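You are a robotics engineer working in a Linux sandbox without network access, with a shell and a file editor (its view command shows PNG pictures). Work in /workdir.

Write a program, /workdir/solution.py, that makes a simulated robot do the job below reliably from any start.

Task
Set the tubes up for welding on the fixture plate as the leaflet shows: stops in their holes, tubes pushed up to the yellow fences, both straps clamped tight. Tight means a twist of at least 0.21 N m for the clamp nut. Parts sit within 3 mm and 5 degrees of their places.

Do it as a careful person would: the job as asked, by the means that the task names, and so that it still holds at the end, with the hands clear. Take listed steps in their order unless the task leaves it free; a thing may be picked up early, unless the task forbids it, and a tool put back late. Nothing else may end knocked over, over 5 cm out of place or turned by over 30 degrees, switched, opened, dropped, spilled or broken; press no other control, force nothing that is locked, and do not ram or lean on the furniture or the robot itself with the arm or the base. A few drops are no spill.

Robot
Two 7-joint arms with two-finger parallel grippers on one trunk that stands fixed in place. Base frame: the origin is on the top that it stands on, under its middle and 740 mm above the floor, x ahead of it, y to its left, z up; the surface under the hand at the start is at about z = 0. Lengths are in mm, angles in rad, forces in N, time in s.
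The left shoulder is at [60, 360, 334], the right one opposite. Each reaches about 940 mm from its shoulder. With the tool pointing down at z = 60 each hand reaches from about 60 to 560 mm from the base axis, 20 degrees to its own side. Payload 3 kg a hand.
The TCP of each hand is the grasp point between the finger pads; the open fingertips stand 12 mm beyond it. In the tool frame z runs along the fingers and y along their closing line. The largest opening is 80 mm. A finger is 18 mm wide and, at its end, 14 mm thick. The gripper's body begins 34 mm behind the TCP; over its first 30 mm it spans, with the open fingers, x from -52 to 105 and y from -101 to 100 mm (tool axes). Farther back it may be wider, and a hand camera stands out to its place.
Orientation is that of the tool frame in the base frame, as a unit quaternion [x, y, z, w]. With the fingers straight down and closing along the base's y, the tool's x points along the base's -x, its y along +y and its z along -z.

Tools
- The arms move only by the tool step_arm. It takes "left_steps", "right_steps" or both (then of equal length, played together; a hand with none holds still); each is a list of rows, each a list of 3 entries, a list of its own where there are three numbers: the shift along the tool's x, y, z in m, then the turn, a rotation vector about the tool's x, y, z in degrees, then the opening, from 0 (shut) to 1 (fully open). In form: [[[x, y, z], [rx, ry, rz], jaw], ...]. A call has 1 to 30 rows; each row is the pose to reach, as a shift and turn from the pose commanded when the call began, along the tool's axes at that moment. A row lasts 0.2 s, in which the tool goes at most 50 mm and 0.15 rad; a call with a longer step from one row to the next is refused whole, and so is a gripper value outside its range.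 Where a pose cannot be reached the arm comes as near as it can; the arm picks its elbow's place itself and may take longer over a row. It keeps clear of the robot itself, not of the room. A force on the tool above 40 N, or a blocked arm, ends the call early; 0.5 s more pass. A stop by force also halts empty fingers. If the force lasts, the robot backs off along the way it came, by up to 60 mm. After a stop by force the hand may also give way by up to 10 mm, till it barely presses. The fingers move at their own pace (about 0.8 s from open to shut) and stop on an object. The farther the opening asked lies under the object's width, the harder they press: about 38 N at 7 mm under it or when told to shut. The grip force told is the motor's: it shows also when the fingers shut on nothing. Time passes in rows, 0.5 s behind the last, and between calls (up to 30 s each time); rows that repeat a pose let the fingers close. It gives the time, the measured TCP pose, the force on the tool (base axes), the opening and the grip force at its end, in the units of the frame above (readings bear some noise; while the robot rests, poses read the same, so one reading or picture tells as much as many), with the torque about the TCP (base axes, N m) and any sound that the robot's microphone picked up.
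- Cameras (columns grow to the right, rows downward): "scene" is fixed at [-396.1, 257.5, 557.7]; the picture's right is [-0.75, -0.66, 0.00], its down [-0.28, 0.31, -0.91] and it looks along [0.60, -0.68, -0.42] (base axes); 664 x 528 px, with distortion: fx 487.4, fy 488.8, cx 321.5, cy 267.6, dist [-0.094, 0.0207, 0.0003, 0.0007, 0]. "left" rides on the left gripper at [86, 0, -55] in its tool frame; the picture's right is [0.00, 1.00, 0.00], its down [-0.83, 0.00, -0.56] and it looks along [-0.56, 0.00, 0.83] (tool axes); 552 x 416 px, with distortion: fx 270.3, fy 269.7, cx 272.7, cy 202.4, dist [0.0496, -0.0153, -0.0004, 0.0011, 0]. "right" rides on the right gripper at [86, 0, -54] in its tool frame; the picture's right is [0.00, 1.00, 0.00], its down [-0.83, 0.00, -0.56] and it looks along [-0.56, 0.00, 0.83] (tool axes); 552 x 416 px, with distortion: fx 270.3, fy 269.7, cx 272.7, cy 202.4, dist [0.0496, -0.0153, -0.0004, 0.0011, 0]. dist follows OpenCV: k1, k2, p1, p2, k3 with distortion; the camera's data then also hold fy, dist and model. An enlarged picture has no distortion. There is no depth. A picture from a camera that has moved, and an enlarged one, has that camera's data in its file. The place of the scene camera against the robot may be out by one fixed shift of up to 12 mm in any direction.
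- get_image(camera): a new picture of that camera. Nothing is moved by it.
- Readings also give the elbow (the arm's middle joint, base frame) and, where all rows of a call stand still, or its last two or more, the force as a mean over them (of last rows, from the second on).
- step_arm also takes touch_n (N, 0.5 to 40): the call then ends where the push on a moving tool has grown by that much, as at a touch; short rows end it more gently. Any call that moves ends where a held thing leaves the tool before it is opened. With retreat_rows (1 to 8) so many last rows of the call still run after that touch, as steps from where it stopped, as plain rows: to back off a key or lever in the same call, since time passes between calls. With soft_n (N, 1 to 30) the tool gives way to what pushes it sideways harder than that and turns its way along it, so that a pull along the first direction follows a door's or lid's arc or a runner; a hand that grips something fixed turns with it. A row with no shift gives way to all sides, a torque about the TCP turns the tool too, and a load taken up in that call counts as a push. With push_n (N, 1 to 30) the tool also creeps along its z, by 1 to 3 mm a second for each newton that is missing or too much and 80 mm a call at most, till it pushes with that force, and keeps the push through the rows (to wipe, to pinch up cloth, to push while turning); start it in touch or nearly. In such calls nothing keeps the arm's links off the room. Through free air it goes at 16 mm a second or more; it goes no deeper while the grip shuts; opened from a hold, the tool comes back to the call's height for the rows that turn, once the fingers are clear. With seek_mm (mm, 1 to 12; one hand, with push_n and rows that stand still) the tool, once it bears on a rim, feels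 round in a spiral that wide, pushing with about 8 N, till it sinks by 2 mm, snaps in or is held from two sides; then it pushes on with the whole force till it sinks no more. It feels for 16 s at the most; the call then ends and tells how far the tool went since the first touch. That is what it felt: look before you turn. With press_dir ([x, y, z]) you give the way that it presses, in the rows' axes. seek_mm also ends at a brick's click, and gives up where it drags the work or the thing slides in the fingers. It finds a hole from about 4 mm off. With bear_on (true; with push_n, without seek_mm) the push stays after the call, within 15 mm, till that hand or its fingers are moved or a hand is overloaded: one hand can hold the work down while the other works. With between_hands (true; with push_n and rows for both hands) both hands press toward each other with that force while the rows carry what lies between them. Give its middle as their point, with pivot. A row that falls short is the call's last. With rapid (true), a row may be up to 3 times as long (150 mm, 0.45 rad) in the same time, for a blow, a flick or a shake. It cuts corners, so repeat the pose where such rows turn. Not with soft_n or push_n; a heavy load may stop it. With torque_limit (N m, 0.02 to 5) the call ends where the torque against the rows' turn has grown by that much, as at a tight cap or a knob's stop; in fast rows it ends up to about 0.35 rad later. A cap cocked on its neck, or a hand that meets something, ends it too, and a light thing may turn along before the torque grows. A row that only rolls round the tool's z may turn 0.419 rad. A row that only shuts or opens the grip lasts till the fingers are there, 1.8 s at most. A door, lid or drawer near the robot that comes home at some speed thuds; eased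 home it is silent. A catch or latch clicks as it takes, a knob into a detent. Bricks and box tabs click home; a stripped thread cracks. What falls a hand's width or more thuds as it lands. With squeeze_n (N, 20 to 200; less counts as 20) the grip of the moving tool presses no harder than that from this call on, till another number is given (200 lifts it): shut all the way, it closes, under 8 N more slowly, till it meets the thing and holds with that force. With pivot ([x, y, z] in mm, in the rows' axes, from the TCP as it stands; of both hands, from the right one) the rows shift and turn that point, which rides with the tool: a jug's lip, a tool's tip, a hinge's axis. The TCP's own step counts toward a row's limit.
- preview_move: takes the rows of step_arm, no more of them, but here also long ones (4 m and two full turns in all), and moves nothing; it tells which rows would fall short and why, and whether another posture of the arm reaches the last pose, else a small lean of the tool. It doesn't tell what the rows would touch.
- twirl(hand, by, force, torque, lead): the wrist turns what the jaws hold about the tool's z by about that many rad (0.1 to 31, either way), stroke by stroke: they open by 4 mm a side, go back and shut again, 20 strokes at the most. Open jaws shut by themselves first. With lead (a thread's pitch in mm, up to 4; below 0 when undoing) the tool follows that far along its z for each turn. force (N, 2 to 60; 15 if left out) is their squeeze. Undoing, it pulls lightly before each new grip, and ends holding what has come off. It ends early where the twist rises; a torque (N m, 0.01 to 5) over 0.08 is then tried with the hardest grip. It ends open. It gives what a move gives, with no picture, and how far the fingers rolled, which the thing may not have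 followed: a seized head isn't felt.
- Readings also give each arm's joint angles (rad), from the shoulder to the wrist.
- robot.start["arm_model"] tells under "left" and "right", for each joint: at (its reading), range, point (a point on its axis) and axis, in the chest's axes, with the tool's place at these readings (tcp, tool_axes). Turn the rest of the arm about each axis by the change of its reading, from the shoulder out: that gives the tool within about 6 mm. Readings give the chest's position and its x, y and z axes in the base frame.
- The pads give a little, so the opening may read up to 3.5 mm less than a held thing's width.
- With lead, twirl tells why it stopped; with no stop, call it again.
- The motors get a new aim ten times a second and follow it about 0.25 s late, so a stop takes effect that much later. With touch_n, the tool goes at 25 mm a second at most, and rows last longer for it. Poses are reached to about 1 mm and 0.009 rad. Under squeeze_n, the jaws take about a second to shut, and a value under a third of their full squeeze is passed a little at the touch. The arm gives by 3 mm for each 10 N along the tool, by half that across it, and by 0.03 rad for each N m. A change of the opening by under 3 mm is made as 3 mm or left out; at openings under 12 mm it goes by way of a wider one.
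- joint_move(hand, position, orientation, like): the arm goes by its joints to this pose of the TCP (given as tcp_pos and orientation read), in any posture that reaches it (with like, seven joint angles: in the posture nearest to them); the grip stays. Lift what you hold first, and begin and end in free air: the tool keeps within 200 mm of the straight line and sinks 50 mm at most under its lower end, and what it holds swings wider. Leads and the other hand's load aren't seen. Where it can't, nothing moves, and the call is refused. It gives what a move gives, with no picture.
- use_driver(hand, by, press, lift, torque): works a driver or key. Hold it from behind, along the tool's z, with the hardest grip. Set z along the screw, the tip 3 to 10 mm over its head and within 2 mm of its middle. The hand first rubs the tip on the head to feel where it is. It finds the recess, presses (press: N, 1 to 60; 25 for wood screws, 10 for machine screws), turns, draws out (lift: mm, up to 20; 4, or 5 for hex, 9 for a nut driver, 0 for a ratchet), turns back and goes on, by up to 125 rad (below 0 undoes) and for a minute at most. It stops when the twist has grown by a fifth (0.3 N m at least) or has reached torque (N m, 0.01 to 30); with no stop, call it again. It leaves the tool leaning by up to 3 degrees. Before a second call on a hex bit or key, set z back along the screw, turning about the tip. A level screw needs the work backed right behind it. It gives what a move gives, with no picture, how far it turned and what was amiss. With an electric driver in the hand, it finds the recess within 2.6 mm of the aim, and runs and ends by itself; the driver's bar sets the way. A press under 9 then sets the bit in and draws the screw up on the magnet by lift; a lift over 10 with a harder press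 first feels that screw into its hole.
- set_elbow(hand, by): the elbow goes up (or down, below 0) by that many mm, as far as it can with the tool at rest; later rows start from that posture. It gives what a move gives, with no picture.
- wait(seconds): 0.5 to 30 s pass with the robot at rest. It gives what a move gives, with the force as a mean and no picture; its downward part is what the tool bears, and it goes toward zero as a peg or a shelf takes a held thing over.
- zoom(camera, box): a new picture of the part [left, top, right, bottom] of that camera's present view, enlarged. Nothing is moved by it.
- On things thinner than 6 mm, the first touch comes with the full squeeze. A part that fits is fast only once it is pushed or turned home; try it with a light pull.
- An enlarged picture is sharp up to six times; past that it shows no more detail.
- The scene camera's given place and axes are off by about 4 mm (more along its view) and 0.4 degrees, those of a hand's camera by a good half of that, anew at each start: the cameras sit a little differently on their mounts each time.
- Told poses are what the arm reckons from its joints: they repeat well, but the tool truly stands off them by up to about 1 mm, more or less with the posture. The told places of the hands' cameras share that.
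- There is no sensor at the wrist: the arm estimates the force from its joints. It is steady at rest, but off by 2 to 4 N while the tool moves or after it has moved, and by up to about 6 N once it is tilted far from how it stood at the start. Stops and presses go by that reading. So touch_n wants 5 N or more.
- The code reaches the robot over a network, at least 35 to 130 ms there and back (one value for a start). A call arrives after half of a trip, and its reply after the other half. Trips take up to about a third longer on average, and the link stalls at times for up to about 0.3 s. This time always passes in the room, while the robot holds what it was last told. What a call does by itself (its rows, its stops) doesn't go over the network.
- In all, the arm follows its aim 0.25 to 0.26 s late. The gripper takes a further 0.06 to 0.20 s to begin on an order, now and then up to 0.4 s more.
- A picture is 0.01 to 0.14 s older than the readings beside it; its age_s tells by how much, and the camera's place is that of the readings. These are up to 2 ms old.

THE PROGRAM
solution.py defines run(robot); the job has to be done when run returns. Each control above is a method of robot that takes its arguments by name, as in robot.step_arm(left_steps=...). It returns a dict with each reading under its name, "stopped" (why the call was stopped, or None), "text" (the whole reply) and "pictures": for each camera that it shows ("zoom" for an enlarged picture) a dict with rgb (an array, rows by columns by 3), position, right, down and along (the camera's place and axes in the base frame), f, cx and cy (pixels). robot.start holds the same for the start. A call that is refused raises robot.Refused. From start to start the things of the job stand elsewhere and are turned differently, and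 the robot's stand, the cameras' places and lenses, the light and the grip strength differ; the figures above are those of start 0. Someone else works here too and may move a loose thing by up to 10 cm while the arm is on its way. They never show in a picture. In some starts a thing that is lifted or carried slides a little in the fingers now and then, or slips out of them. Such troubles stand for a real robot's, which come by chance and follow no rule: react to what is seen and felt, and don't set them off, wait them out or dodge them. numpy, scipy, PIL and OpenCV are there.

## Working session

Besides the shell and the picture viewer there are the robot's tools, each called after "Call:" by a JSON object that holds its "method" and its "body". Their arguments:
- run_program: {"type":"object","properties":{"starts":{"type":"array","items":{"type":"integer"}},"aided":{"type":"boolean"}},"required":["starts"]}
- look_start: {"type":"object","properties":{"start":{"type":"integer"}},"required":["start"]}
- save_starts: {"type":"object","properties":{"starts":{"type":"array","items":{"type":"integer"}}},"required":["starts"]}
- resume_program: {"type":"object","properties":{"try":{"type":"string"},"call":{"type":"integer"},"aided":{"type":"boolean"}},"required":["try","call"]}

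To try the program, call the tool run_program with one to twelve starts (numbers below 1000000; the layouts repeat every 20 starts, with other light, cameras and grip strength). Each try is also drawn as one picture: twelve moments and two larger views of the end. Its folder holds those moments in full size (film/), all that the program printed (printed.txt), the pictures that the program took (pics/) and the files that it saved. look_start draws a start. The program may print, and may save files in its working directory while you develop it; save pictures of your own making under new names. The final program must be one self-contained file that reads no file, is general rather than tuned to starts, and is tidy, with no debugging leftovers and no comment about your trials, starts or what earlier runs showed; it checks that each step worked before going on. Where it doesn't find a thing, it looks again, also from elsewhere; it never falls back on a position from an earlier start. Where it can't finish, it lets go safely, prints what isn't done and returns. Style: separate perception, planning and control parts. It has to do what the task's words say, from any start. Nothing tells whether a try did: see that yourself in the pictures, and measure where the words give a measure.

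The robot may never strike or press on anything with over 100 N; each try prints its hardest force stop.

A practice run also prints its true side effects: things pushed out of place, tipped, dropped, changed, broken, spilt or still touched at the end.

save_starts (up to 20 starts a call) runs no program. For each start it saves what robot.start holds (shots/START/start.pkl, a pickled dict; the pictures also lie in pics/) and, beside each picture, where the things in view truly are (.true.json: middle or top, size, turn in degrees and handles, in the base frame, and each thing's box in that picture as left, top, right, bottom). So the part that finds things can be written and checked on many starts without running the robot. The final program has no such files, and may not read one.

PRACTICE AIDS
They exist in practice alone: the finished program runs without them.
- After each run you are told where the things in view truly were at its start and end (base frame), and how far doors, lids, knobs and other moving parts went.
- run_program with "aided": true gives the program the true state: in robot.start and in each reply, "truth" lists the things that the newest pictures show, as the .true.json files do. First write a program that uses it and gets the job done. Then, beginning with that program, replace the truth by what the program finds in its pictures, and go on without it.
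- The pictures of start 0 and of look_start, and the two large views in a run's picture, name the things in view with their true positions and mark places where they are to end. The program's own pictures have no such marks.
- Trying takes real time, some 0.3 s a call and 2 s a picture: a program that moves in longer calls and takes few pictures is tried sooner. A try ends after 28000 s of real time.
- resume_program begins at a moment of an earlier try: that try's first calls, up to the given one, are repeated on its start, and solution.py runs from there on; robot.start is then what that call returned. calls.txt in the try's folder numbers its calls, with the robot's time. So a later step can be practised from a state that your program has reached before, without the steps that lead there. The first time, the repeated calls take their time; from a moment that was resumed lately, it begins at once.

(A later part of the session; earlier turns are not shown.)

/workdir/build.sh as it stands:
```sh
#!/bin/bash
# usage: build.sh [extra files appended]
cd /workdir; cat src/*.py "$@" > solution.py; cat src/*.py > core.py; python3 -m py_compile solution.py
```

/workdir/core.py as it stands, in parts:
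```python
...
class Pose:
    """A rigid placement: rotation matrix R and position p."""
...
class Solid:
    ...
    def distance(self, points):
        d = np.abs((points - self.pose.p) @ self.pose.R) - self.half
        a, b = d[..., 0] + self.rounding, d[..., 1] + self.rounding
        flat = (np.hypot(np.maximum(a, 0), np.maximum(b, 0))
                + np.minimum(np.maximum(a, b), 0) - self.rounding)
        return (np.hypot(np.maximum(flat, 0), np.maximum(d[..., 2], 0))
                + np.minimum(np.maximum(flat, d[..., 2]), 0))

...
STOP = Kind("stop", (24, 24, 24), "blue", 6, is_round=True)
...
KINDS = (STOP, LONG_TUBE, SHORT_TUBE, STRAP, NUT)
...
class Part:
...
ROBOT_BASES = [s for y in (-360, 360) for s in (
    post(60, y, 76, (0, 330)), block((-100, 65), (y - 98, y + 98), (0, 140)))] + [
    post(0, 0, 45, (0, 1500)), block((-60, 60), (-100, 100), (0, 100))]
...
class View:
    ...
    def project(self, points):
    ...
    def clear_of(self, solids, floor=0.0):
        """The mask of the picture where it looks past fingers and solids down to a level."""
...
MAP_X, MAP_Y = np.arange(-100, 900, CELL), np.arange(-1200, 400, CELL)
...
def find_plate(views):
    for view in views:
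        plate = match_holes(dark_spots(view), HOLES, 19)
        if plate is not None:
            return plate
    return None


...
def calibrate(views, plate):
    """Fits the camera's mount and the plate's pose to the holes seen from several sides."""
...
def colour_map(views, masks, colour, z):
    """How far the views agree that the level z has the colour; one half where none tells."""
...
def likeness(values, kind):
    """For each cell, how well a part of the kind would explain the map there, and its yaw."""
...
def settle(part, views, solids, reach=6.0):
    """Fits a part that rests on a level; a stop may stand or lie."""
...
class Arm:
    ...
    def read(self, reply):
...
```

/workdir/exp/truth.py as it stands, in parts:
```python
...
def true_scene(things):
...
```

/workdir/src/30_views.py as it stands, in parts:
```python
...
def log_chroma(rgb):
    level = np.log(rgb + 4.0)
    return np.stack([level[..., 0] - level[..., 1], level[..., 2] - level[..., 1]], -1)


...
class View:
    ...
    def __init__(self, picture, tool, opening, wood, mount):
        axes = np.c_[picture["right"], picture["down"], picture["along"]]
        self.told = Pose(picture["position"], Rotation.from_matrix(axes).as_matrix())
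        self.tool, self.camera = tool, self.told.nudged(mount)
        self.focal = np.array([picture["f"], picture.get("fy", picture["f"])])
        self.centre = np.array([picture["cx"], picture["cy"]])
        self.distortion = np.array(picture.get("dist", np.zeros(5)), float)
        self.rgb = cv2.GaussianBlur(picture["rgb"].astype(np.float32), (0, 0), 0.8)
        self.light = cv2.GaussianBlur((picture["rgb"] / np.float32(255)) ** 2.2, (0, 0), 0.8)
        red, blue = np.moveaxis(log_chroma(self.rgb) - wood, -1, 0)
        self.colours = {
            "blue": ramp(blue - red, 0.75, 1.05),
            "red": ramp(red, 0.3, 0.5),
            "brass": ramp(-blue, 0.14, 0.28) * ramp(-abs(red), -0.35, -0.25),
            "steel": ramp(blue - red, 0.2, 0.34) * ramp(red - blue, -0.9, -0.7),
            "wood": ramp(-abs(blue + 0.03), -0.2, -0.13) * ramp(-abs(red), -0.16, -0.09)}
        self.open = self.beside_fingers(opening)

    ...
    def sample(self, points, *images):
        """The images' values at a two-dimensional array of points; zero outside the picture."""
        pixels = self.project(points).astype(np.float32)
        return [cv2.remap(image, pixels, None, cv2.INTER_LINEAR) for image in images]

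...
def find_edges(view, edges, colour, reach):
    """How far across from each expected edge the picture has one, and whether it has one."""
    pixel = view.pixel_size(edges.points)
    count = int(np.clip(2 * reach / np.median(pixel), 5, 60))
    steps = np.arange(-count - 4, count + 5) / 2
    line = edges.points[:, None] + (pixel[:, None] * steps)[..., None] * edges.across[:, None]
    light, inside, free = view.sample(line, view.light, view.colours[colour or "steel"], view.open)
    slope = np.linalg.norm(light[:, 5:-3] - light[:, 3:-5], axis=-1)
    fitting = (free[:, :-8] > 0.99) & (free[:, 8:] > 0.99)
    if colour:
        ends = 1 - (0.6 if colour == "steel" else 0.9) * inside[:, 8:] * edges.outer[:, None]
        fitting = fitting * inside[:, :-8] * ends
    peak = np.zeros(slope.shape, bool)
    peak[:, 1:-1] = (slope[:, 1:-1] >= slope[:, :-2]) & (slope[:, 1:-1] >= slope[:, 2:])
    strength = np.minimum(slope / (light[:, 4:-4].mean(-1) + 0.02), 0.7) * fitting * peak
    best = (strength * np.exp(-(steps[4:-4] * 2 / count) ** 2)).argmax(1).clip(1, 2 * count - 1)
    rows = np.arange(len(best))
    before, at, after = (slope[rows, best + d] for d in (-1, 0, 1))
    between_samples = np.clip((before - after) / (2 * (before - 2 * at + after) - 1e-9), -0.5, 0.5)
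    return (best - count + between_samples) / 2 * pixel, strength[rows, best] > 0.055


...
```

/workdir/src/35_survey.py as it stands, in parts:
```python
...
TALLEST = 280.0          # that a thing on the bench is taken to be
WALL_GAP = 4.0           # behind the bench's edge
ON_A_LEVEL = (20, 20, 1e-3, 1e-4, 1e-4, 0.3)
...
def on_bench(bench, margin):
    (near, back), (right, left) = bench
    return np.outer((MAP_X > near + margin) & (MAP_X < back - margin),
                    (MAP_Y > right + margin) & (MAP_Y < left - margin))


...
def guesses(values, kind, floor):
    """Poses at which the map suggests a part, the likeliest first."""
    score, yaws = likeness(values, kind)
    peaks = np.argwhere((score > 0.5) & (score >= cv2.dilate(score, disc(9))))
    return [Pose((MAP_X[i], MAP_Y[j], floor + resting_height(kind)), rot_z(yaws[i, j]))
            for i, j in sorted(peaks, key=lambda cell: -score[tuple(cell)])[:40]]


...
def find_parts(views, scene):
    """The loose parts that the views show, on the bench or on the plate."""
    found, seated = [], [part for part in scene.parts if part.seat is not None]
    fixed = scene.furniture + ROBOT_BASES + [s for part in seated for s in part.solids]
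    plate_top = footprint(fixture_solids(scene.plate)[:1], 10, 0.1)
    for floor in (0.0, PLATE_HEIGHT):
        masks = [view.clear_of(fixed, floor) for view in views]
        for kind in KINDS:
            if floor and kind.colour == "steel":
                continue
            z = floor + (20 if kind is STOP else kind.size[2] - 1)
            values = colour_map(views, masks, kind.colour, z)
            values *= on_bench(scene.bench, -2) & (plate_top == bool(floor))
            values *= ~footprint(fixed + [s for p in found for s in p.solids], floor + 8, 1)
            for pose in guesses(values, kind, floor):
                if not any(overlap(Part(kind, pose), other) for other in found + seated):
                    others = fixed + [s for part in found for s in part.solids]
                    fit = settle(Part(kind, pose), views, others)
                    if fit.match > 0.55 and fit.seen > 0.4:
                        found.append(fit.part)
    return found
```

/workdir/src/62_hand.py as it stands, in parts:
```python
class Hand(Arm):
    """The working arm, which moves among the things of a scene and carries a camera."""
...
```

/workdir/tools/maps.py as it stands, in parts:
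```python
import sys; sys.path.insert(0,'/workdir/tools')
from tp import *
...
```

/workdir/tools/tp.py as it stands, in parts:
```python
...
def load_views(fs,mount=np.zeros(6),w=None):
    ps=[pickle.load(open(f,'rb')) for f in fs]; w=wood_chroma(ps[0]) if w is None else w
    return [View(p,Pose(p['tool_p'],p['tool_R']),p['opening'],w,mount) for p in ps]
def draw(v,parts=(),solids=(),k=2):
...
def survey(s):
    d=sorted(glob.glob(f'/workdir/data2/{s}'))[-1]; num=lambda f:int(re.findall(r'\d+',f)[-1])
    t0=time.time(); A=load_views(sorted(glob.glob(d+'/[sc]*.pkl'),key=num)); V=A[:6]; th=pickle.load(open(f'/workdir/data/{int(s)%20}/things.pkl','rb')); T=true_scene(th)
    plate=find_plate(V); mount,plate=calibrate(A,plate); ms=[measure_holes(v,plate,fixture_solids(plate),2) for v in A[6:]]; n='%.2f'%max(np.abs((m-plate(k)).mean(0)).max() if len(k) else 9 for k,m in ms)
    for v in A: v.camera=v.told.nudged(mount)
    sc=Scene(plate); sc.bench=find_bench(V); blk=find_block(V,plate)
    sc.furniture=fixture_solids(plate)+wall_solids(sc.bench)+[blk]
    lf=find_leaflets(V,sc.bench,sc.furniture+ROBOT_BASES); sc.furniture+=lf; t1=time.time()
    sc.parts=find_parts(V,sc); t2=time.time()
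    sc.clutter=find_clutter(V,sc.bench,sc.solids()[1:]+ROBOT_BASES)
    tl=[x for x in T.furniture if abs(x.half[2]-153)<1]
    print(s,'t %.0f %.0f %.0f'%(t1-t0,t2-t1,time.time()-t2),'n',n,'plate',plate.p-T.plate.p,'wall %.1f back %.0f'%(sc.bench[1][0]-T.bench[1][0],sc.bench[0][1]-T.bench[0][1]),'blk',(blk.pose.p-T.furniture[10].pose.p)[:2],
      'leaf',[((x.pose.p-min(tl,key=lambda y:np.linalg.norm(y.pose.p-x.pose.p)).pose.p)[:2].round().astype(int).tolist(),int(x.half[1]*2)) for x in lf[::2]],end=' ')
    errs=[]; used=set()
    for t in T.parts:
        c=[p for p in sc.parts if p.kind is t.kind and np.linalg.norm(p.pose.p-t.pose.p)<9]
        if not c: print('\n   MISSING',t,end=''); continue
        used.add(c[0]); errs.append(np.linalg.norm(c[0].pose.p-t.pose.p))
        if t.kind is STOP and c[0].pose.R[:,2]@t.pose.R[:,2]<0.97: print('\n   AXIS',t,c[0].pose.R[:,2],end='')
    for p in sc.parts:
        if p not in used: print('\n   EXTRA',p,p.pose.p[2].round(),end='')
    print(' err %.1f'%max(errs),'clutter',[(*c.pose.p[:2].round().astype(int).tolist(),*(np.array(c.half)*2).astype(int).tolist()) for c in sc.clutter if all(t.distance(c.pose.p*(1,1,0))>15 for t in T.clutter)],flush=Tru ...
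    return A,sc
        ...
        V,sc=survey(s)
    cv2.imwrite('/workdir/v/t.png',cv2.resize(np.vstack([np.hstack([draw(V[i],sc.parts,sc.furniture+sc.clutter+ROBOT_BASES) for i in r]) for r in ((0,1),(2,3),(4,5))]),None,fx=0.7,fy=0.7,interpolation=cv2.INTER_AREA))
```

Call:
{"method": "run_program", "body": {"starts": [21,24,26,28,30,33,35,36,38,39]}}

```text
start 21: the program ran to its end; ended at 65 s after 37 calls; force stops 0; side effects: none; picture: runs/017_start21/film.png
truly, at the start (base frame, mm): long tube middle [525.0, -3.0, 13.0], turned -178.0 degrees; long tube middle [365.0, -60.0, 13.0], turned 0.0 degrees; short tube middle [184.0, -111.0, 13.0], turned -179.0 degrees; short tube middle [371.0, -148.0, 13.0], turned -24.0 degrees; short tube middle [398.0, -722.0, 13.0], turned -36.0 degrees; round stop middle [381.0, -640.0, 17.0], turned 90.0 degrees; round stop middle [82.0, -707.0, 17.0], turned -3.0 degrees; round stop middle [291.0, -769.0, 17.0], turned 176.0 degrees; round stop middle [475.0, -364.0, 17.0], turned 6.0 degrees; round stop middle [340.0, -574.0, 12.0], turned 2.0 degrees; round stop middle [97.0, -564.0, 17.0], turned 12.0 degrees; clamp strap middle [425.0, -601.0, 6.0], turned -89.0 degrees; clamp strap middle [502.0, -648.0, 6.0], turned -89.0 degrees; clamp nut middle [464.0, -277.0, 6.0], turned -140.0 degrees; clamp nut middle [471.0, -506.0, 6.0], turned 43.0 degrees; stop block middle [260.0, -665.0, 9.0], turned -90.0 degrees
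truly, at the end (base frame, mm): long tube middle [525.0, -3.0, 13.0], turned -178.0 degrees; long tube middle [365.0, -60.0, 13.0], turned 0.0 degrees; short tube middle [184.0, -111.0, 13.0], turned -179.0 degrees; short tube middle [371.0, -148.0, 13.0], turned -24.0 degrees; short tube middle [398.0, -722.0, 13.0], turned -36.0 degrees; round stop middle [381.0, -640.0, 17.0], turned 90.0 degrees; round stop middle [82.0, -707.0, 17.0], turned -3.0 degrees; round stop middle [291.0, -769.0, 17.0], turned 176.0 degrees; round stop middle [475.0, -364.0, 17.0], turned 6.0 degrees; round stop middle [340.0, -574.0, 12.0], turned 2.0 degrees; round stop middle [97.0, -564.0, 17.0], turned 12.0 degrees; clamp strap middle [425.0, -601.0, 6.0], turned -89.0 degrees; clamp strap middle [502.0, -648.0, 6.0], turned -89.0 degrees; clamp nut middle [464.0, -277.0, 6.0], turned -140.0 degrees; clamp nut middle [471.0, -506.0, 6.0], turned 43.0 degrees; stop block middle [260.0, -665.0, 9.0], turned -90.0 degrees

start 24: the program ran to its end; ended at 50 s after 29 calls; force stops 0; side effects: none; picture: runs/017_start24/film.png
truly, at the start (base frame, mm): long tube middle [341.0, -199.0, 13.0], turned -5.0 degrees; long tube middle [365.0, -260.0, 13.0], turned 0.0 degrees; short tube middle [297.0, -352.0, 13.0], turned 8.0 degrees; short tube middle [484.0, -421.0, 13.0], turned -94.0 degrees; short tube middle [478.0, -823.0, 13.0], turned 9.0 degrees; round stop middle [165.0, -470.0, 17.0], turned 124.0 degrees; round stop middle [442.0, -677.0, 17.0], turned -75.0 degrees; round stop middle [583.0, -907.0, 17.0], turned 21.0 degrees; round stop middle [100.0, -530.0, 17.0], turned 119.0 degrees; round stop middle [96.0, -789.0, 17.0], turned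 -29.0 degrees; round stop middle [418.0, -982.0, 17.0], turned 156.0 degrees; clamp strap middle [266.0, -755.0, 6.0], turned -90.0 degrees; clamp strap middle [93.0, -656.0, 6.0], turned 12.0 degrees; clamp nut middle [448.0, -323.0, 6.0], turned -10.0 degrees; clamp nut middle [490.0, -581.0, 6.0], turned 43.0 degrees; rubber glide middle [486.0, -34.0, 6.0], turned -90.0 degrees
truly, at the end (base frame, mm): long tube middle [341.0, -199.0, 13.0], turned -5.0 degrees; long tube middle [365.0, -260.0, 13.0], turned 0.0 degrees; short tube middle [297.0, -352.0, 13.0], turned 8.0 degrees; short tube middle [484.0, -421.0, 13.0], turned -94.0 degrees; short tube middle [478.0, -823.0, 13.0], turned 9.0 degrees; round stop middle [165.0, -470.0, 17.0], turned 124.0 degrees; round stop middle [442.0, -677.0, 17.0], turned -75.0 degrees; round stop middle [100.0, -530.0, 17.0], turned 119.0 degrees; clamp strap middle [266.0, -755.0, 6.0], turned -90.0 degrees; clamp strap middle [93.0, -656.0, 6.0], turned 12.0 degrees; clamp nut middle [448.0, -323.0, 6.0], turned -10.0 degrees; clamp nut middle [490.0, -581.0, 6.0], turned 43.0 degrees; stop block middle [260.0, -865.0, 9.0], turned -90.0 degrees; welding leaflet middle [636.0, -559.0, 133.0], turned -87.0 degrees; upturned stool frame middle [335.0, 215.0, 60.0], turned -90.0 degrees

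start 26: the program ran to its end; ended at 54 s after 31 calls; force stops 0; side effects: none; picture: runs/017_start26/film.png
truly, at the start (base frame, mm): long tube middle [308.0, -92.0, 13.0], turned -5.0 degrees; long tube middle [277.0, -167.0, 13.0], turned -176.0 degrees; short tube middle [343.0, -259.0, 13.0], turned 145.0 degrees; short tube middle [477.0, -391.0, 13.0], turned 56.0 degrees; round stop middle [560.0, -742.0, 17.0], turned 32.0 degrees; round stop middle [335.0, -711.0, 17.0], turned 22.0 degrees; round stop middle [221.0, -881.0, 17.0], turned -41.0 degrees; round stop middle [499.0, -692.0, 17.0], turned -125.0 degrees; round stop middle [398.0, -711.0, 17.0], turned -71.0 degrees; round stop middle [151.0, -484.0, 17.0], turned -16.0 degrees; clamp strap middle [445.0, -634.0, 6.0], turned -1.0 degrees; clamp strap middle [438.0, -824.0, 6.0], turned -71.0 degrees; clamp nut middle [495.0, -494.0, 6.0], turned 4.0 degrees; clamp nut middle [508.0, -628.0, 6.0], turned 115.0 degrees; rubber glide middle [486.0, -6.0, 6.0], turned -90.0 degrees; rubber glide middle [486.0, 66.0, 6.0], turned -90.0 degrees
truly, at the end (base frame, mm): long tube middle [308.0, -92.0, 13.0], turned -5.0 degrees; long tube middle [277.0, -167.0, 13.0], turned -176.0 degrees; short tube middle [343.0, -259.0, 13.0], turned 145.0 degrees; short tube middle [477.0, -391.0, 13.0], turned 56.0 degrees; short tube middle [110.0, -775.0, 13.0], turned 142.0 degrees; round stop middle [560.0, -742.0, 17.0], turned 32.0 degrees; round stop middle [335.0, -711.0, 17.0], turned 22.0 degrees; round stop middle [221.0, -881.0, 17.0], turned -41.0 degrees; round stop middle [499.0, -692.0, 17.0], turned -125.0 degrees; round stop middle [398.0, -711.0,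 17.0], turned -71.0 degrees; round stop middle [151.0, -484.0, 17.0], turned -16.0 degrees; clamp strap middle [445.0, -634.0, 6.0], turned -1.0 degrees; clamp strap middle [438.0, -824.0, 6.0], turned -71.0 degrees; clamp nut middle [495.0, -494.0, 6.0], turned 4.0 degrees; clamp nut middle [508.0, -628.0, 6.0], turned 115.0 degrees; stop block middle [260.0, -765.0, 9.0], turned -90.0 degrees

start 28: the program ran to its end; ended at 46 s after 31 calls; force stops 0; side effects: none; picture: runs/017_start28/film.png
truly, at the start (base frame, mm): long tube middle [274.0, -77.0, 13.0], turned -4.0 degrees; long tube middle [424.0, -150.0, 13.0], turned -1.0 degrees; short tube middle [476.0, -257.0, 13.0], turned -90.0 degrees; short tube middle [517.0, -815.0, 13.0], turned 176.0 degrees; round stop middle [437.0, -503.0, 17.0], turned -78.0 degrees; round stop middle [468.0, -653.0, 17.0], turned 28.0 degrees; round stop middle [125.0, -576.0, 17.0], turned -82.0 degrees; round stop middle [112.0, -798.0, 17.0], turned -98.0 degrees; round stop middle [96.0, -621.0, 17.0], turned -3.0 degrees; round stop middle [159.0, -690.0, 17.0], turned 73.0 degrees; clamp strap middle [472.0, -713.0, 6.0], turned -87.0 degrees; clamp strap middle [412.0, -763.0, 6.0], turned -92.0 degrees; clamp nut middle [310.0, -255.0, 6.0], turned -17.0 degrees; clamp nut middle [450.0, -563.0, 6.0], turned -80.0 degrees; rubber glide middle [486.0, -6.0, 6.0], turned -90.0 degrees; stop block middle [260.0, -765.0, 9.0], turned -90.0 degrees
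truly, at the end (base frame, mm): long tube middle [274.0, -77.0, 13.0], turned -4.0 degrees; long tube middle [424.0, -150.0, 13.0], turned -1.0 degrees; short tube middle [203.0, -201.0, 13.0], turned -8.0 degrees; short tube middle [476.0, -257.0, 13.0], turned -90.0 degrees; short tube middle [517.0, -815.0, 13.0], turned 176.0 degrees; round stop middle [437.0, -503.0, 17.0], turned -78.0 degrees; round stop middle [468.0, -653.0, 17.0], turned 28.0 degrees; round stop middle [125.0, -576.0, 17.0], turned -82.0 degrees; round stop middle [112.0, -798.0, 17.0], turned -98.0 degrees; round stop middle [96.0, -621.0, 17.0], turned -3.0 degrees; round stop middle [159.0, -690.0, 17.0], turned 73.0 degrees; clamp strap middle [472.0, -713.0, 6.0], turned -87.0 degrees; clamp strap middle [412.0, -763.0, 6.0], turned -92.0 degrees; clamp nut middle [310.0, -255.0, 6.0], turned -17.0 degrees; clamp nut middle [450.0, -563.0, 6.0], turned -80.0 degrees; stop block middle [260.0, -765.0, 9.0], turned -90.0 degrees

start 30: the program ran to its end; ended at 64 s after 36 calls; force stops 0; side effects: none; picture: runs/017_start30/film.png
truly, at the start (base frame, mm): long tube middle [429.0, 5.0, 13.0], turned -7.0 degrees; long tube middle [340.0, -56.0, 13.0], turned 1.0 degrees; short tube middle [287.0, -143.0, 13.0], turned 154.0 degrees; short tube middle [508.0, -124.0, 13.0], turned -4.0 degrees; short tube middle [472.0, -710.0, 13.0], turned -11.0 degrees; round stop middle [354.0, -557.0, 17.0], turned 23.0 degrees; round stop middle [492.0, -502.0, 17.0], turned -165.0 degrees; round stop middle [150.0, -511.0, 12.0], turned 90.0 degrees; round stop middle [88.0, -591.0, 17.0], turned 11.0 degrees; round stop middle [150.0, -626.0, 17.0], turned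 -139.0 degrees; round stop middle [340.0, -699.0, 17.0], turned 93.0 degrees; clamp strap middle [433.0, -609.0, 6.0], turned -85.0 degrees; clamp strap middle [425.0, -656.0, 6.0], turned -90.0 degrees; clamp nut middle [486.0, -444.0, 6.0], turned 96.0 degrees; clamp nut middle [462.0, -245.0, 6.0], turned -161.0 degrees; rubber glide middle [486.0, 94.0, 6.0], turned -90.0 degrees
truly, at the end (base frame, mm): long tube middle [429.0, 5.0, 13.0], turned -7.0 degrees; long tube middle [340.0, -56.0, 13.0], turned 1.0 degrees; short tube middle [287.0, -143.0, 13.0], turned 154.0 degrees; short tube middle [508.0, -124.0, 13.0], turned -4.0 degrees; short tube middle [472.0, -710.0, 13.0], turned -11.0 degrees; round stop middle [354.0, -557.0, 17.0], turned 23.0 degrees; round stop middle [150.0, -511.0, 12.0], turned 90.0 degrees; round stop middle [88.0, -591.0, 17.0], turned 11.0 degrees; round stop middle [150.0, -626.0, 17.0], turned -139.0 degrees; clamp strap middle [433.0, -609.0, 6.0], turned -85.0 degrees; clamp nut middle [486.0, -444.0, 6.0], turned 96.0 degrees; clamp nut middle [462.0, -245.0, 6.0], turned -161.0 degrees; stop block middle [260.0, -665.0, 9.0], turned -90.0 degrees; welding leaflet middle [641.0, -438.0, 133.0], turned -92.0 degrees; upturned stool frame middle [335.0, 415.0, 60.0], turned -90.0 degrees; feet leaflet middle [629.0, 415.0, 133.0], turned -90.0 degrees

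start 33: the program ran to its end; ended at 57 s after 31 calls; force stops 0; side effects: none; picture: runs/017_start33/film.png
truly, at the start (base frame, mm): long tube middle [410.0, -93.0, 13.0], turned -177.0 degrees; long tube middle [331.0, -152.0, 13.0], turned 3.0 degrees; short tube middle [210.0, -234.0, 13.0], turned -165.0 degrees; short tube middle [468.0, -215.0, 13.0], turned -178.0 degrees; short tube middle [459.0, -813.0, 13.0], turned 1.0 degrees; round stop middle [164.0, -547.0, 17.0], turned -134.0 degrees; round stop middle [349.0, -833.0, 17.0], turned 28.0 degrees; round stop middle [134.0, -625.0, 17.0], turned -62.0 degrees; round stop middle [497.0, -561.0, 17.0], turned -9.0 degrees; round stop middle [569.0, -852.0, 17.0], turned -17.0 degrees; round stop middle [407.0, -875.0, 17.0], turned -52.0 degrees; clamp strap middle [450.0, -710.0, 6.0], turned -92.0 degrees; clamp strap middle [464.0, -756.0, 6.0], turned -88.0 degrees; clamp nut middle [476.0, -662.0, 6.0], turned 80.0 degrees; clamp nut middle [503.0, -409.0, 6.0], turned 9.0 degrees; stop block middle [260.0, -765.0, 9.0], turned -90.0 degrees
truly, at the end (base frame, mm): long tube middle [410.0, -93.0, 13.0], turned -177.0 degrees; long tube middle [331.0, -152.0, 13.0], turned 3.0 degrees; short tube middle [210.0, -234.0, 13.0], turned -165.0 degrees; short tube middle [468.0, -215.0, 13.0], turned -178.0 degrees; short tube middle [459.0, -813.0, 13.0], turned 1.0 degrees; round stop middle [164.0, -547.0, 17.0], turned -134.0 degrees; round stop middle [349.0, -833.0, 17.0], turned 28.0 degrees; round stop middle [134.0, -625.0, 17.0], turned -62.0 degrees; round stop middle [497.0, -561.0, 17.0], turned -9.0 degrees; round stop middle [569.0, -852.0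, 17.0], turned -17.0 degrees; round stop middle [407.0, -875.0, 17.0], turned -52.0 degrees; clamp strap middle [450.0, -710.0, 6.0], turned -92.0 degrees; clamp strap middle [464.0, -756.0, 6.0], turned -88.0 degrees; clamp nut middle [476.0, -662.0, 6.0], turned 80.0 degrees; clamp nut middle [503.0, -409.0, 6.0], turned 9.0 degrees; stop block middle [260.0, -765.0, 9.0], turned -90.0 degrees

start 35: the program ran to its end; ended at 65 s after 37 calls; force stops 0; side effects: none; picture: runs/017_start35/film.png
truly, at the start (base frame, mm): long tube middle [336.0, 3.0, 13.0], turned -6.0 degrees; long tube middle [428.0, -91.0, 13.0], turned 1.0 degrees; short tube middle [153.0, -152.0, 13.0], turned 51.0 degrees; short tube middle [494.0, -232.0, 13.0], turned -93.0 degrees; short tube middle [392.0, -731.0, 13.0], turned 164.0 degrees; round stop middle [234.0, -559.0, 17.0], turned -23.0 degrees; round stop middle [27.0, -670.0, 17.0], turned 55.0 degrees; round stop middle [438.0, -497.0, 17.0], turned 86.0 degrees; round stop middle [492.0, -499.0, 17.0], turned -7.0 degrees; round stop middle [433.0, -583.0, 17.0], turned 92.0 degrees; round stop middle [469.0, -430.0, 12.0], turned -98.0 degrees; clamp strap middle [413.0, -647.0, 6.0], turned -82.0 degrees; clamp nut middle [501.0, -438.0, 6.0], turned -108.0 degrees; clamp nut middle [497.0, -360.0, 6.0], turned -158.0 degrees; rubber glide middle [486.0, 94.0, 6.0], turned -90.0 degrees; welding leaflet middle [644.0, -345.0, 133.0], turned -89.0 degrees
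truly, at the end (base frame, mm): long tube middle [336.0, 3.0, 13.0], turned -6.0 degrees; long tube middle [428.0, -91.0, 13.0], turned 1.0 degrees; short tube middle [153.0, -152.0, 13.0], turned 51.0 degrees; short tube middle [494.0, -232.0, 13.0], turned -93.0 degrees; short tube middle [392.0, -731.0, 13.0], turned 164.0 degrees; round stop middle [234.0, -559.0, 17.0], turned -23.0 degrees; round stop middle [27.0, -670.0, 17.0], turned 55.0 degrees; round stop middle [438.0, -497.0, 17.0], turned 86.0 degrees; round stop middle [492.0, -499.0, 17.0], turned -7.0 degrees; round stop middle [433.0, -583.0, 17.0], turned 92.0 degrees; round stop middle [469.0, -430.0, 12.0], turned -98.0 degrees; clamp strap middle [103.0, -578.0, 6.0], turned -6.0 degrees; clamp strap middle [413.0, -647.0, 6.0], turned -82.0 degrees; clamp nut middle [501.0, -438.0, 6.0], turned -108.0 degrees; clamp nut middle [497.0, -360.0, 6.0], turned -158.0 degrees; stop block middle [260.0, -665.0, 9.0], turned -90.0 degrees

start 36: the program ran to its end; ended at 62 s after 35 calls; force stops 0; side effects: none; picture: runs/017_start36/film.png
truly, at the start (base frame, mm): long tube middle [300.0, 104.0, 13.0], turned 3.0 degrees; long tube middle [347.0, 46.0, 13.0], turned 1.0 degrees; short tube middle [115.0, -78.0, 13.0], turned -17.0 degrees; short tube middle [466.0, -88.0, 13.0], turned 97.0 degrees; short tube middle [453.0, -613.0, 13.0], turned 180.0 degrees; round stop middle [466.0, -360.0, 17.0], turned -94.0 degrees; round stop middle [338.0, -457.0, 17.0], turned -57.0 degrees; round stop middle [399.0, -658.0, 17.0], turned -145.0 degrees; clamp strap middle [419.0, -511.0, 6.0], turned -93.0 degrees; clamp strap middle [414.0, -569.0, 6.0], turned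 -89.0 degrees; clamp nut middle [496.0, -422.0, 6.0], turned -22.0 degrees; clamp nut middle [473.0, -272.0, 6.0], turned -20.0 degrees; stop block middle [260.0, -565.0, 9.0], turned -90.0 degrees; welding leaflet middle [644.0, -237.0, 133.0], turned -91.0 degrees; rubber glide middle [486.0, 194.0, 6.0], turned -90.0 degrees; rubber glide middle [414.0, 194.0, 6.0], turned -90.0 degrees
truly, at the end (base frame, mm): long tube middle [300.0, 104.0, 13.0], turned 3.0 degrees; long tube middle [347.0, 46.0, 13.0], turned 1.0 degrees; short tube middle [115.0, -78.0, 13.0], turned -17.0 degrees; short tube middle [466.0, -88.0, 13.0], turned 97.0 degrees; round stop middle [466.0, -360.0, 17.0], turned -94.0 degrees; round stop middle [338.0, -457.0, 17.0], turned -57.0 degrees; round stop middle [399.0, -658.0, 17.0], turned -145.0 degrees; round stop middle [179.0, -527.0, 17.0], turned 76.0 degrees; clamp strap middle [419.0, -511.0, 6.0], turned -93.0 degrees; clamp strap middle [414.0, -569.0, 6.0], turned -89.0 degrees; clamp nut middle [496.0, -422.0, 6.0], turned -22.0 degrees; clamp nut middle [473.0, -272.0, 6.0], turned -20.0 degrees; stop block middle [260.0, -565.0, 9.0], turned -90.0 degrees; welding leaflet middle [644.0, -237.0, 133.0], turned -91.0 degrees; upturned stool frame middle [335.0, 515.0, 60.0], turned -90.0 degrees; knurled foot middle [331.0, 266.0, 24.0], turned -90.0 degrees

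start 38: the program ran to its end; ended at 51 s after 31 calls; force stops 0; side effects: none; picture: runs/017_start38/film.png
truly, at the start (base frame, mm): long tube middle [374.0, 4.0, 13.0], turned 1.0 degrees; long tube middle [294.0, -54.0, 13.0], turned 0.0 degrees; short tube middle [237.0, -153.0, 13.0], turned -157.0 degrees; short tube middle [423.0, -328.0, 13.0], turned -109.0 degrees; short tube middle [352.0, -716.0, 13.0], turned -1.0 degrees; round stop middle [411.0, -512.0, 17.0], turned -92.0 degrees; round stop middle [345.0, -581.0, 12.0], turned -1.0 degrees; round stop middle [90.0, -656.0, 17.0], turned -65.0 degrees; round stop middle [400.0, -557.0, 17.0], turned 22.0 degrees; round stop middle [369.0, -656.0, 17.0], turned -157.0 degrees; round stop middle [296.0, -595.0, 17.0], turned -54.0 degrees; clamp strap middle [443.0, -603.0, 6.0], turned 91.0 degrees; clamp strap middle [430.0, -761.0, 6.0], turned -89.0 degrees; clamp nut middle [438.0, -177.0, 6.0], turned 94.0 degrees; clamp nut middle [438.0, -438.0, 6.0], turned -103.0 degrees; welding leaflet middle [580.0, -356.0, 133.0], turned -93.0 degrees
truly, at the end (base frame, mm): long tube middle [374.0, 4.0, 13.0], turned 1.0 degrees; long tube middle [294.0, -54.0, 13.0], turned 0.0 degrees; short tube middle [237.0, -153.0, 13.0], turned -157.0 degrees; short tube middle [423.0, -328.0, 13.0], turned -109.0 degrees; short tube middle [352.0, -716.0, 13.0], turned -1.0 degrees; round stop middle [411.0, -512.0, 17.0], turned -92.0 degrees; round stop middle [345.0, -581.0, 12.0], turned -1.0 degrees; round stop middle [90.0, -656.0, 17.0], turned -65.0 degrees; round stop middle [400.0, -557.0, 17.0], turned 22.0 degrees; round stop middle [369.0, -656.0, 17.0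], turned -157.0 degrees; round stop middle [296.0, -595.0, 17.0], turned -54.0 degrees; clamp strap middle [443.0, -603.0, 6.0], turned 91.0 degrees; clamp strap middle [430.0, -761.0, 6.0], turned -89.0 degrees; clamp nut middle [438.0, -177.0, 6.0], turned 94.0 degrees; clamp nut middle [438.0, -438.0, 6.0], turned -103.0 degrees; stop block middle [210.0, -665.0, 9.0], turned -90.0 degrees
no station c [ 265.39 -386.08   20.  ]
no station c [ 265.39 -386.08   20.  ]

start 39: the program ran to its end; ended at 53 s after 32 calls; force stops 0; side effects: none; picture: runs/017_start39/film.png
truly, at the start (base frame, mm): long tube middle [469.0, -81.0, 13.0], turned 0.0 degrees; long tube middle [231.0, -180.0, 13.0], turned -15.0 degrees; short tube middle [293.0, -270.0, 13.0], turned 5.0 degrees; short tube middle [446.0, -225.0, 13.0], turned 8.0 degrees; short tube middle [394.0, -848.0, 13.0], turned 165.0 degrees; round stop middle [270.0, -661.0, 17.0], turned -70.0 degrees; round stop middle [137.0, -619.0, 17.0], turned -23.0 degrees; round stop middle [210.0, -877.0, 17.0], turned -74.0 degrees; round stop middle [143.0, -435.0, 12.0], turned 93.0 degrees; round stop middle [623.0, -782.0, 17.0], turned -128.0 degrees; round stop middle [137.0, -794.0, 17.0], turned -163.0 degrees; clamp strap middle [423.0, -688.0, 6.0], turned -95.0 degrees; clamp strap middle [462.0, -760.0, 6.0], turned -87.0 degrees; clamp nut middle [475.0, -449.0, 6.0], turned -176.0 degrees; clamp nut middle [458.0, -526.0, 6.0], turned 73.0 degrees; rubber glide middle [486.0, -6.0, 6.0], turned -90.0 degrees
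truly, at the end (base frame, mm): long tube middle [469.0, -81.0, 13.0], turned 0.0 degrees; long tube middle [231.0, -180.0, 13.0], turned -15.0 degrees; short tube middle [293.0, -270.0, 13.0], turned 5.0 degrees; short tube middle [446.0, -225.0, 13.0], turned 8.0 degrees; short tube middle [394.0, -848.0, 13.0], turned 165.0 degrees; round stop middle [270.0, -661.0, 17.0], turned -70.0 degrees; round stop middle [137.0, -619.0, 17.0], turned -23.0 degrees; round stop middle [143.0, -435.0, 12.0], turned 93.0 degrees; round stop middle [623.0, -782.0, 17.0], turned -128.0 degrees; clamp strap middle [423.0, -688.0, 6.0], turned -95.0 degrees; clamp strap middle [462.0, -760.0, 6.0], turned -87.0 degrees; clamp nut middle [475.0, -449.0, 6.0], turned -176.0 degrees; clamp nut middle [458.0, -526.0, 6.0], turned 73.0 degrees; stop block middle [260.0, -765.0, 9.0], turned -90.0 degrees; welding leaflet middle [643.0, -481.0, 133.0], turned -88.0 degrees; upturned stool frame middle [335.0, 315.0, 60.0], turned -90.0 degrees
```

```bash
cd /workdir; export OMP_NUM_THREADS=1 OPENBLAS_NUM_THREADS=1; for s in 21 24 26 28 30 33 35 36 38 39; do mkdir -p data2/$s; cp runs/017_start$s/*.pkl data2/$s/; done
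(python3 tools/tp.py 3 21 24 26 28 30 > /tmp/a.txt 2>&1 &  python3 tools/tp.py 33 35 36 38 39 > /tmp/b.txt 2>&1; wait); cut -c1-230 /tmp/a.txt /tmp/b.txt
```

```text
3 t 2 10 3 n 0.35 plate [-0.4 -0.2  0.2] wall 5.0 back -6 blk [-1.4  0.9] leaf [([-1, -136], 139), ([0, -3], 428)] 
   MISSING the stop at (450, -452)
   EXTRA the short tube at (338, 341) 12.0 err 4.1 clutter [(249, 226, 46, 36, 38), (415, 211, 50, 45, 22), (448, -453, 32, 34, 42), (486, 214, 50, 50, 18)]
21 t 3 19 4 n 0.25 plate [0.7 0.2 0.1] wall 4.8 back -4 blk [0.8 2. ] leaf [([0, -113], 186), ([3, 1], 424)] 
   MISSING the short tube at (398, -722)
   EXTRA the long tube at (398, -721) 12.0
   EXTRA the short tube at (332, 335) 13.0
   EXTRA the short tube at (258, 403) 13.0
   EXTRA the short tube at (412, 399) 12.0
   EXTRA the short tube at (340, 293) 12.0 err 2.1 clutter [(250, 176, 46, 34, 38), (328, 175, 44, 34, 42), (417, 162, 51, 44, 22), (487, 94, 50, 52, 18), (487, 165, 52, 48, 18)]
24 t 2 11 5 n 0.18 plate [0.5 0.1 0.2] wall 5.2 back -4 blk [1.1 0.9] leaf [([-7, 693], 254), ([4, 1], 423)] 
   EXTRA the short tube at (258, 208) 13.0
   EXTRA the short tube at (345, 93) 12.0
   EXTRA the short tube at (408, 208) 13.0 err 2.0 clutter [(251, -97, 36, 32, 46), (251, -19, 36, 32, 34)]
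26 t 4 11 5 n 0.41 plate [-0.3  1.  -0.2] wall 6.4 back -5 blk [-0.4  2.7] leaf [([-13, 695], 252), ([2, 3], 424)] 
   MISSING the short tube at (477, -391)
   EXTRA the long tube at (484, -378) 12.0
   EXTRA the short tube at (257, 305) 13.0
   EXTRA the short tube at (344, 194) 12.0
   EXTRA the short tube at (411, 301) 12.0 err 2.1 clutter [(249, 77, 44, 32, 38), (251, 6, 29, 33, 38), (416, 60, 50, 38, 22), (485, 67, 52, 48, 22)]
28 t 3 13 3 n 0.28 plate [ 0.2  0.1 -0.1] wall 4.7 back -5 blk [-0.3  3. ] leaf [([3, 1], 423), ([-1, -81], 254)] 
   EXTRA the short tube at (258, 303) 13.0
   EXTRA the short tube at (345, 193) 12.0
   EXTRA the short tube at (410, 314) 13.0 err 2.5 clutter []
30 t 3 11 3 n 0.36 plate [ 0.1 -0.  -0.1] wall 5.6 back -4 blk [0.1 2.3] leaf [([0, -114], 188), ([3, -2], 430)] 
   MISSING the stop at (145, -511)
   EXTRA the short tube at (258, 403) 13.0
   EXTRA the short tube at (410, 403) 13.0
   EXTRA the short tube at (340, 293) 12.0 err 2.8 clutter [(148, -511, 36, 50, 22), (250, 175, 44, 34, 34), (328, 176, 46, 34, 42), (417, 160, 50, 41, 22), (488, 94, 50, 50, 22), (487, 165, 52, 48, 18)]
33 t 3 9 3 n 0.36 plate [ 0.6 -0.1  0.2] wall 5.0 back -4 blk [0.3 1.7] leaf [([-1, -81], 254), ([3, 1], 424)] 
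   EXTRA the short tube at (337, 236) 13.0
   EXTRA the short tube at (258, 305) 13.0
   EXTRA the short tube at (345, 193) 12.0
   EXTRA the short tube at (410, 300) 13.0 err 1.6 clutter [(250, 76, 46, 34, 38), (251, 7, 27, 28, 34), (416, 60, 49, 40, 22), (486, 66, 50, 50, 22)]
35 t 3 15 4 n 0.42 plate [-0.3  0.5  0. ] wall 4.3 back -5 blk [-0.6  2.1] leaf [([-2, -114], 186), ([2, 0], 424)] 
   MISSING the stop at (474, -431)
   EXTRA the short tube at (256, 398) 12.0
   EXTRA the short tube at (344, 295) 12.0
   EXTRA the short tube at (408, 402) 13.0 err 2.6 clutter [(250, 99, 44, 34, 46), (248, 176, 46, 34, 38), (326, 177, 44, 34, 38), (416, 160, 50, 39, 22), (463, -428, 35, 38, 26), (486, 94, 50, 50, 22), (486, 167, 52, 50, 18)]
36 t 3 9 3 n 0.19 plate [-0.4 -0.1  0.1] wall 5.0 back -6 blk [-0.3  1.3] leaf [([2, 1], 422)] 
   EXTRA the short tube at (653, 307) 12.0 err 3.4 clutter [(249, 197, 44, 36, 42), (250, 275, 44, 34, 38), (414, 192, 50, 50, 22), (415, 260, 50, 41, 22), (486, 194, 50, 50, 22), (486, 265, 49, 51, 18), (554, 332, 70, 54, 22)]
38 t 2 13 4 n 0.48 plate [-0.6  0.7  0.4] wall 6.0 back -6 blk [-0.8  2.1] leaf [([0, 1], 422), ([-3, -116], 186)] 
   MISSING the stop at (345, -586)
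   MISSING the stop at (400, -557)
   EXTRA the short tube at (288, 294) 12.0
   EXTRA the short tube at (292, 339) 12.0
   EXTRA the short tube at (211, 403) 13.0 err 2.4 clutter [(198, 98, 47, 39, 38), (197, 176, 40, 46, 30), (274, 175, 48, 38, 42), (343, -578, 46, 33, 26), (364, 166, 49, 52, 22), (358, 382, 26, 25, 90), (400, -557, 32, 34, 46), (
39 t 3 12 3 n 0.59 plate [-0.4  0.  -0.1] wall 4.3 back -5 blk [-0.5  2.6] leaf [([-1, -83], 254), ([2, 1], 424)] 
   MISSING the stop at (138, -435)
   EXTRA the short tube at (260, 304) 13.0
   EXTRA the short tube at (412, 303) 12.0
   EXTRA the short tube at (345, 192) 12.0 err 3.1 clutter [(142, -435, 36, 50, 18), (250, 75, 44, 34, 34), (416, 60, 50, 41, 22), (486, 66, 51, 49, 18)]
```

```bash
cd /workdir; export OMP_NUM_THREADS=1 OPENBLAS_NUM_THREADS=1; cat > /tmp/d.py <<'E'
import sys; sys.path.insert(0,'/workdir/tools')
from tp import *
np.set_printoptions(precision=2)
tiles=[]
for s,xy in (('3',(450,-452)),('30',(145,-511)),('35',(474,-431)),('38',(345,-586)),('38',(400,-557)),('39',(138,-435))):
    d=f'/workdir/data2/{s}'; num=lambda f:int(re.findall(r'\d+',f)[-1])
    A=load_views(sorted(glob.glob(d+'/[sc]*.pkl'),key=num)); mount,plate=calibrate(A,find_plate(A)); V=A[:6]
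    T=true_scene(pickle.load(open(f'/workdir/data/{int(s)%20}/things.pkl','rb'))); t=min(T.parts,key=lambda p:np.linalg.norm(p.pose.p[:2]-xy))
    fixed=T.furniture+ROBOT_BASES; masks=[v.clear_of(fixed) for v in V]; val=colour_map(V,masks,'blue',20); sc,_=likeness(val,STOP)
    i,j=np.abs(MAP_X-xy[0]).argmin(),np.abs(MAP_Y-xy[1]).argmin(); f=settle(Part(STOP,Pose((*xy,22))),V,fixed); g=settle(t,V,fixed)
    print(s,'score %.2f'%sc[i-4:i+5,j-4:j+5].max(),'fit %.2f %.2f'%(f.match,f.seen),f.part.pose.p-t.pose.p,f.part.pose.R[:,2],'true %.2f %.2f'%(g.match,g.seen),g.part.pose.p-t.pose.p)
    row=[cv2.resize((val[i-25:i+25,j-25:j+25]*255).astype(np.uint8),(200,200))[...,None].repeat(3,2)]
    for v in V[:4]:
        u=(v.project(t.pose.p)*4).astype(int)+400; im=np.pad(draw(v,[t],k=4),((400,400),(400,400),(0,0))); c=im[max(u[1]-100,0):u[1]+100,max(u[0]-100,0):u[0]+100]
        row.append(c if c.shape[:2]==(200,200) else np.zeros((200,200,3),np.uint8))
    tiles.append(np.hstack(row))
cv2.imwrite('/workdir/v/t.png',np.vstack(tiles))
E
python3 /tmp/d.py
```

```text
3 score 0.94 fit 0.45 1.00 [-1.8  -1.85 -0.  ] [-0. -0.  1.] true 0.45 1.00 [-1.8  -1.85 -0.  ]
30 score 0.91 fit 0.53 1.00 [ 9.88 -6.23  0.  ] [ 0.98 -0.2   0.  ] true 0.49 1.00 [-2.75 -5.85  0.  ]
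35 score 0.93 fit 0.52 1.00 [-0.38  0.04 10.  ] [ 0. -0.  1.] true 0.53 1.00 [ 1.01 -2.72 -0.  ]
38 score 0.95 fit 0.54 1.00 [ 1.63  0.61 -0.  ] [-0.07 -1.   -0.  ] true 0.55 1.00 [ 1.59  0.59 -0.  ]
38 score 0.99 fit 0.55 1.00 [-1.04 -1.84 -0.  ] [-0. -0.  1.] true 0.55 1.00 [-1.04 -1.84 -0.  ]
39 score 0.86 fit 0.43 1.00 [6.81 8.23 0.  ] [0.71 0.7  0.  ] true 0.43 1.00 [6.83 8.07 0.  ]
```

View /workdir/v/t.png

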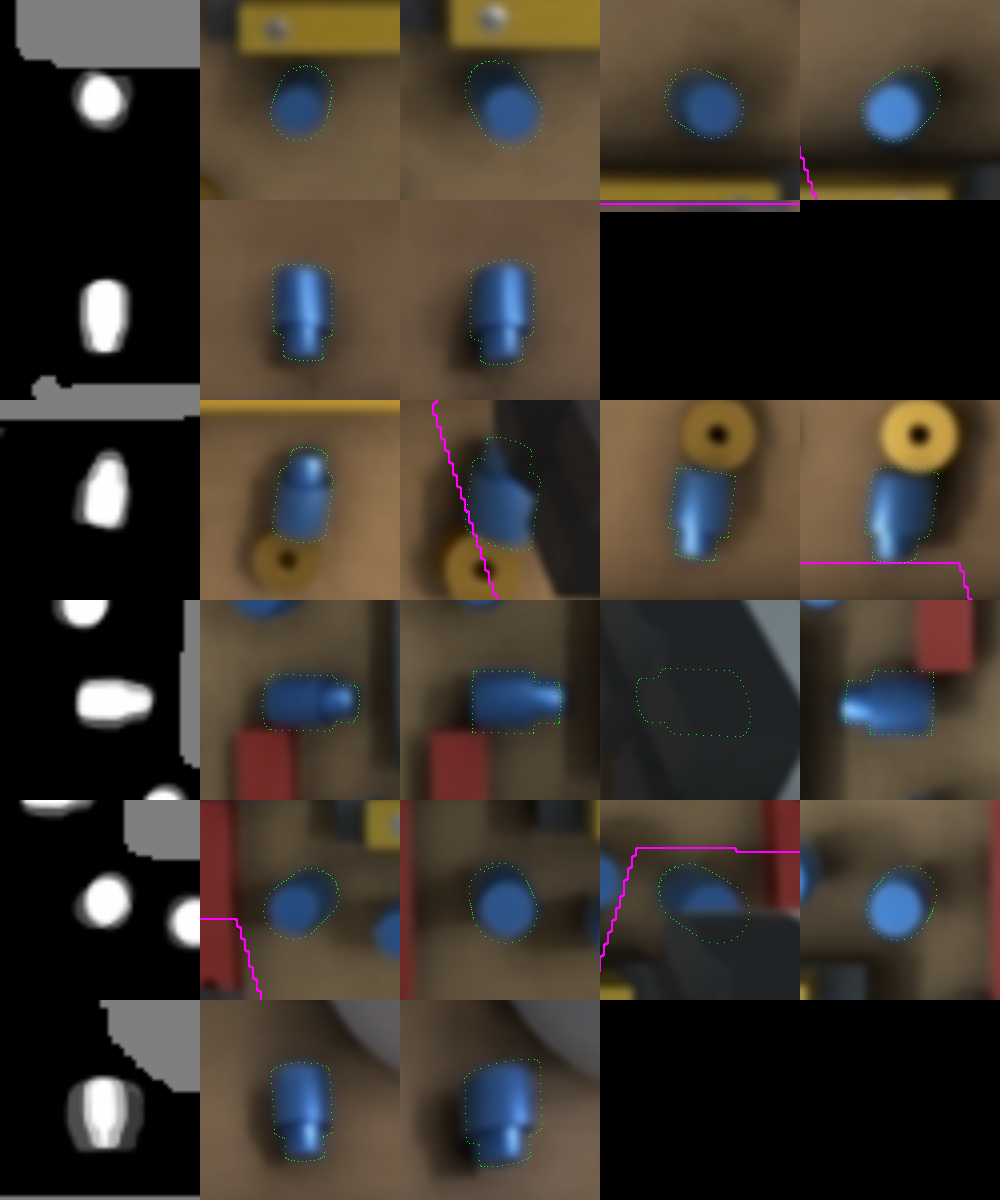

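```bash
cd /workdir; export OMP_NUM_THREADS=1 OPENBLAS_NUM_THREADS=1; python3 - <<'E'
s=open('src/30_views.py').read()
s=s.replace("        red, blue = np.moveaxis(log_chroma(self.rgb) - wood, -1, 0)\n","        self.chroma = (log_chroma(self.rgb) - wood).astype(np.float32)\n        red, blue = np.moveaxis(self.chroma, -1, 0)\n")
old=s[s.index("    light, inside, free = view.sample(line"):s.index("    peak = np.zeros(slope.shape, bool)")]
new='''    light, chroma, inside, free = view.sample(line, view.light, view.chroma,
                                              view.colours[colour or "steel"], view.open)
    slope = np.linalg.norm(light[:, 5:-3] - light[:, 3:-5], axis=-1)
    contrast = slope / (light[:, 4:-4].mean(-1) + 0.02)
    fitting = (free[:, :-8] > 0.99) & (free[:, 8:] > 0.99)
    if colour:
        ends = 1 - (0.6 if colour == "steel" else 0.9) * inside[:, 8:] * edges.outer[:, None]
        fitting = fitting * inside[:, :-8] * ends
    if colour not in (None, "steel"):
        change = np.linalg.norm(chroma[:, 5:-3] - chroma[:, 3:-5], axis=-1)[edges.outer]
        slope[edges.outer], contrast[edges.outer] = change, 2 * change
'''
s=s.replace(old,new)
s=s.replace("np.minimum(slope / (light[:, 4:-4].mean(-1) + 0.02), 0.7)","np.minimum(contrast, 0.7)")
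open('src/30_views.py','w').write(s)
s=open('src/35_survey.py').read()
s=s.replace("if fit.match > 0.55 and fit.seen > 0.4:\n                        found.append(fit.part)","if fit.match > 0.65 and fit.seen > 0.4:\n                        found.append(fit.part); fit.part.m=fit.match")
s=s.replace("(score > 0.5)","(score > 0.6)")
s=s.replace("            values *= on_bench(scene.bench, -2) & (plate_top == bool(floor))\n","            values *= on_bench(scene.bench, -2) & (plate_top == bool(floor))\n            values *= MAP_Y < scene.plate.p[1] + WORK_WIDTH\n")
s=s.replace("WALL_GAP =","WORK_WIDTH = 500.0       # of the job's share of the bench, left of the plate\nWALL_GAP =")
open('src/35_survey.py','w').write(s)
s=open('tools/tp.py').read()
s=s.replace("print(' err %.1f'%max(errs),'clutter',[","print(' err %.1f'%max(errs),'m',[round(float(min(p.m for p in sc.parts if p.kind is k)),2) for k in KINDS],'clutter',[").replace("if all(t.distance(c.pose.p*(1,1,0))>15 for t in T.clutter)]","if c.pose.p[1]<plate.p[1]+330]")
open('tools/tp.py','w').write(s)
E
./build.sh; python3 /tmp/d.py; (python3 tools/tp.py 3 21 24 26 28 30 > /tmp/a.txt 2>&1 &  python3 tools/tp.py 33 35 36 38 39 > /tmp/b.txt 2>&1; wait); sed 's/ n .*leaf [^e]*\]//' /tmp/a.txt /tmp/b.txt | cut -c1-200
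```

```text
3 score 0.94 fit 0.93 1.00 [-1.9  -0.38  0.  ] [0. 0. 1.] true 0.93 1.00 [-1.9  -0.38  0.  ]
30 score 0.91 fit 0.88 1.00 [-0.67 -1.11 -0.  ] [-1.   -0.04  0.  ] true 0.89 1.00 [-0.69 -1.1  -0.  ]
35 score 0.93 fit 0.93 1.00 [ 0.87 -0.3  -0.  ] [ 0.99 -0.16  0.  ] true 0.93 1.00 [ 0.94 -0.35 -0.  ]
38 score 0.95 fit 0.80 1.00 [-1.71 -0.55 -0.  ] [-0.02 -1.   -0.  ] true 0.80 1.00 [-1.68 -0.64 -0.  ]
38 score 0.99 fit 0.92 1.00 [0.09 0.81 0.  ] [-0.  0.  1.] true 0.92 1.00 [0.09 0.81 0.  ]
39 score 0.86 fit 0.95 1.00 [-0.73 -1.09 -0.  ] [-1.   -0.05  0.  ] true 0.95 1.00 [-0.79 -1.14 -0.  ]
3 t 2 10 4  err 3.1 m [0.79, 1.0, 1.0, 0.99, 0.93] clutter []
21 t 3 13 3  err 2.5 m [0.74, 1.0, 0.99, 0.99, 0.98] clutter []
24 t 2 8 4  err 3.6 m [0.79, 1.0, 0.98, 0.99, 0.82] clutter []
26 t 3 15 5 
   MISSING the stop at (221, -881)
   EXTRA the stop at (221, -887) 12.0 err 2.7 m [0.75, 1.0, 1.0, 0.98, 0.94] clutter []
28 t 2 20 6  err 3.2 m [0.81, 1.0, 1.0, 1.0, 0.82] clutter []
30 t 4 10 2  err 2.4 m [0.82, 0.99, 1.0, 1.0, 0.69] clutter []
33 t 2 8 4  err 3.4 m [0.85, 1.0, 0.99, 1.0, 0.74] clutter []
35 t 3 11 3  err 2.9 m [0.79, 1.0, 1.0, 1.0, 0.79] clutter []
36 t 4 9 3  err 2.5 m [0.86, 1.0, 1.0, 1.0, 0.79] clutter []
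38 t 3 18 3  err 2.3 m [0.78, 1.0, 1.0, 0.99, 0.93] clutter []
39 t 5 11 4  err 3.7 m [0.82, 1.0, 0.99, 0.99, 0.79] clutter []
```

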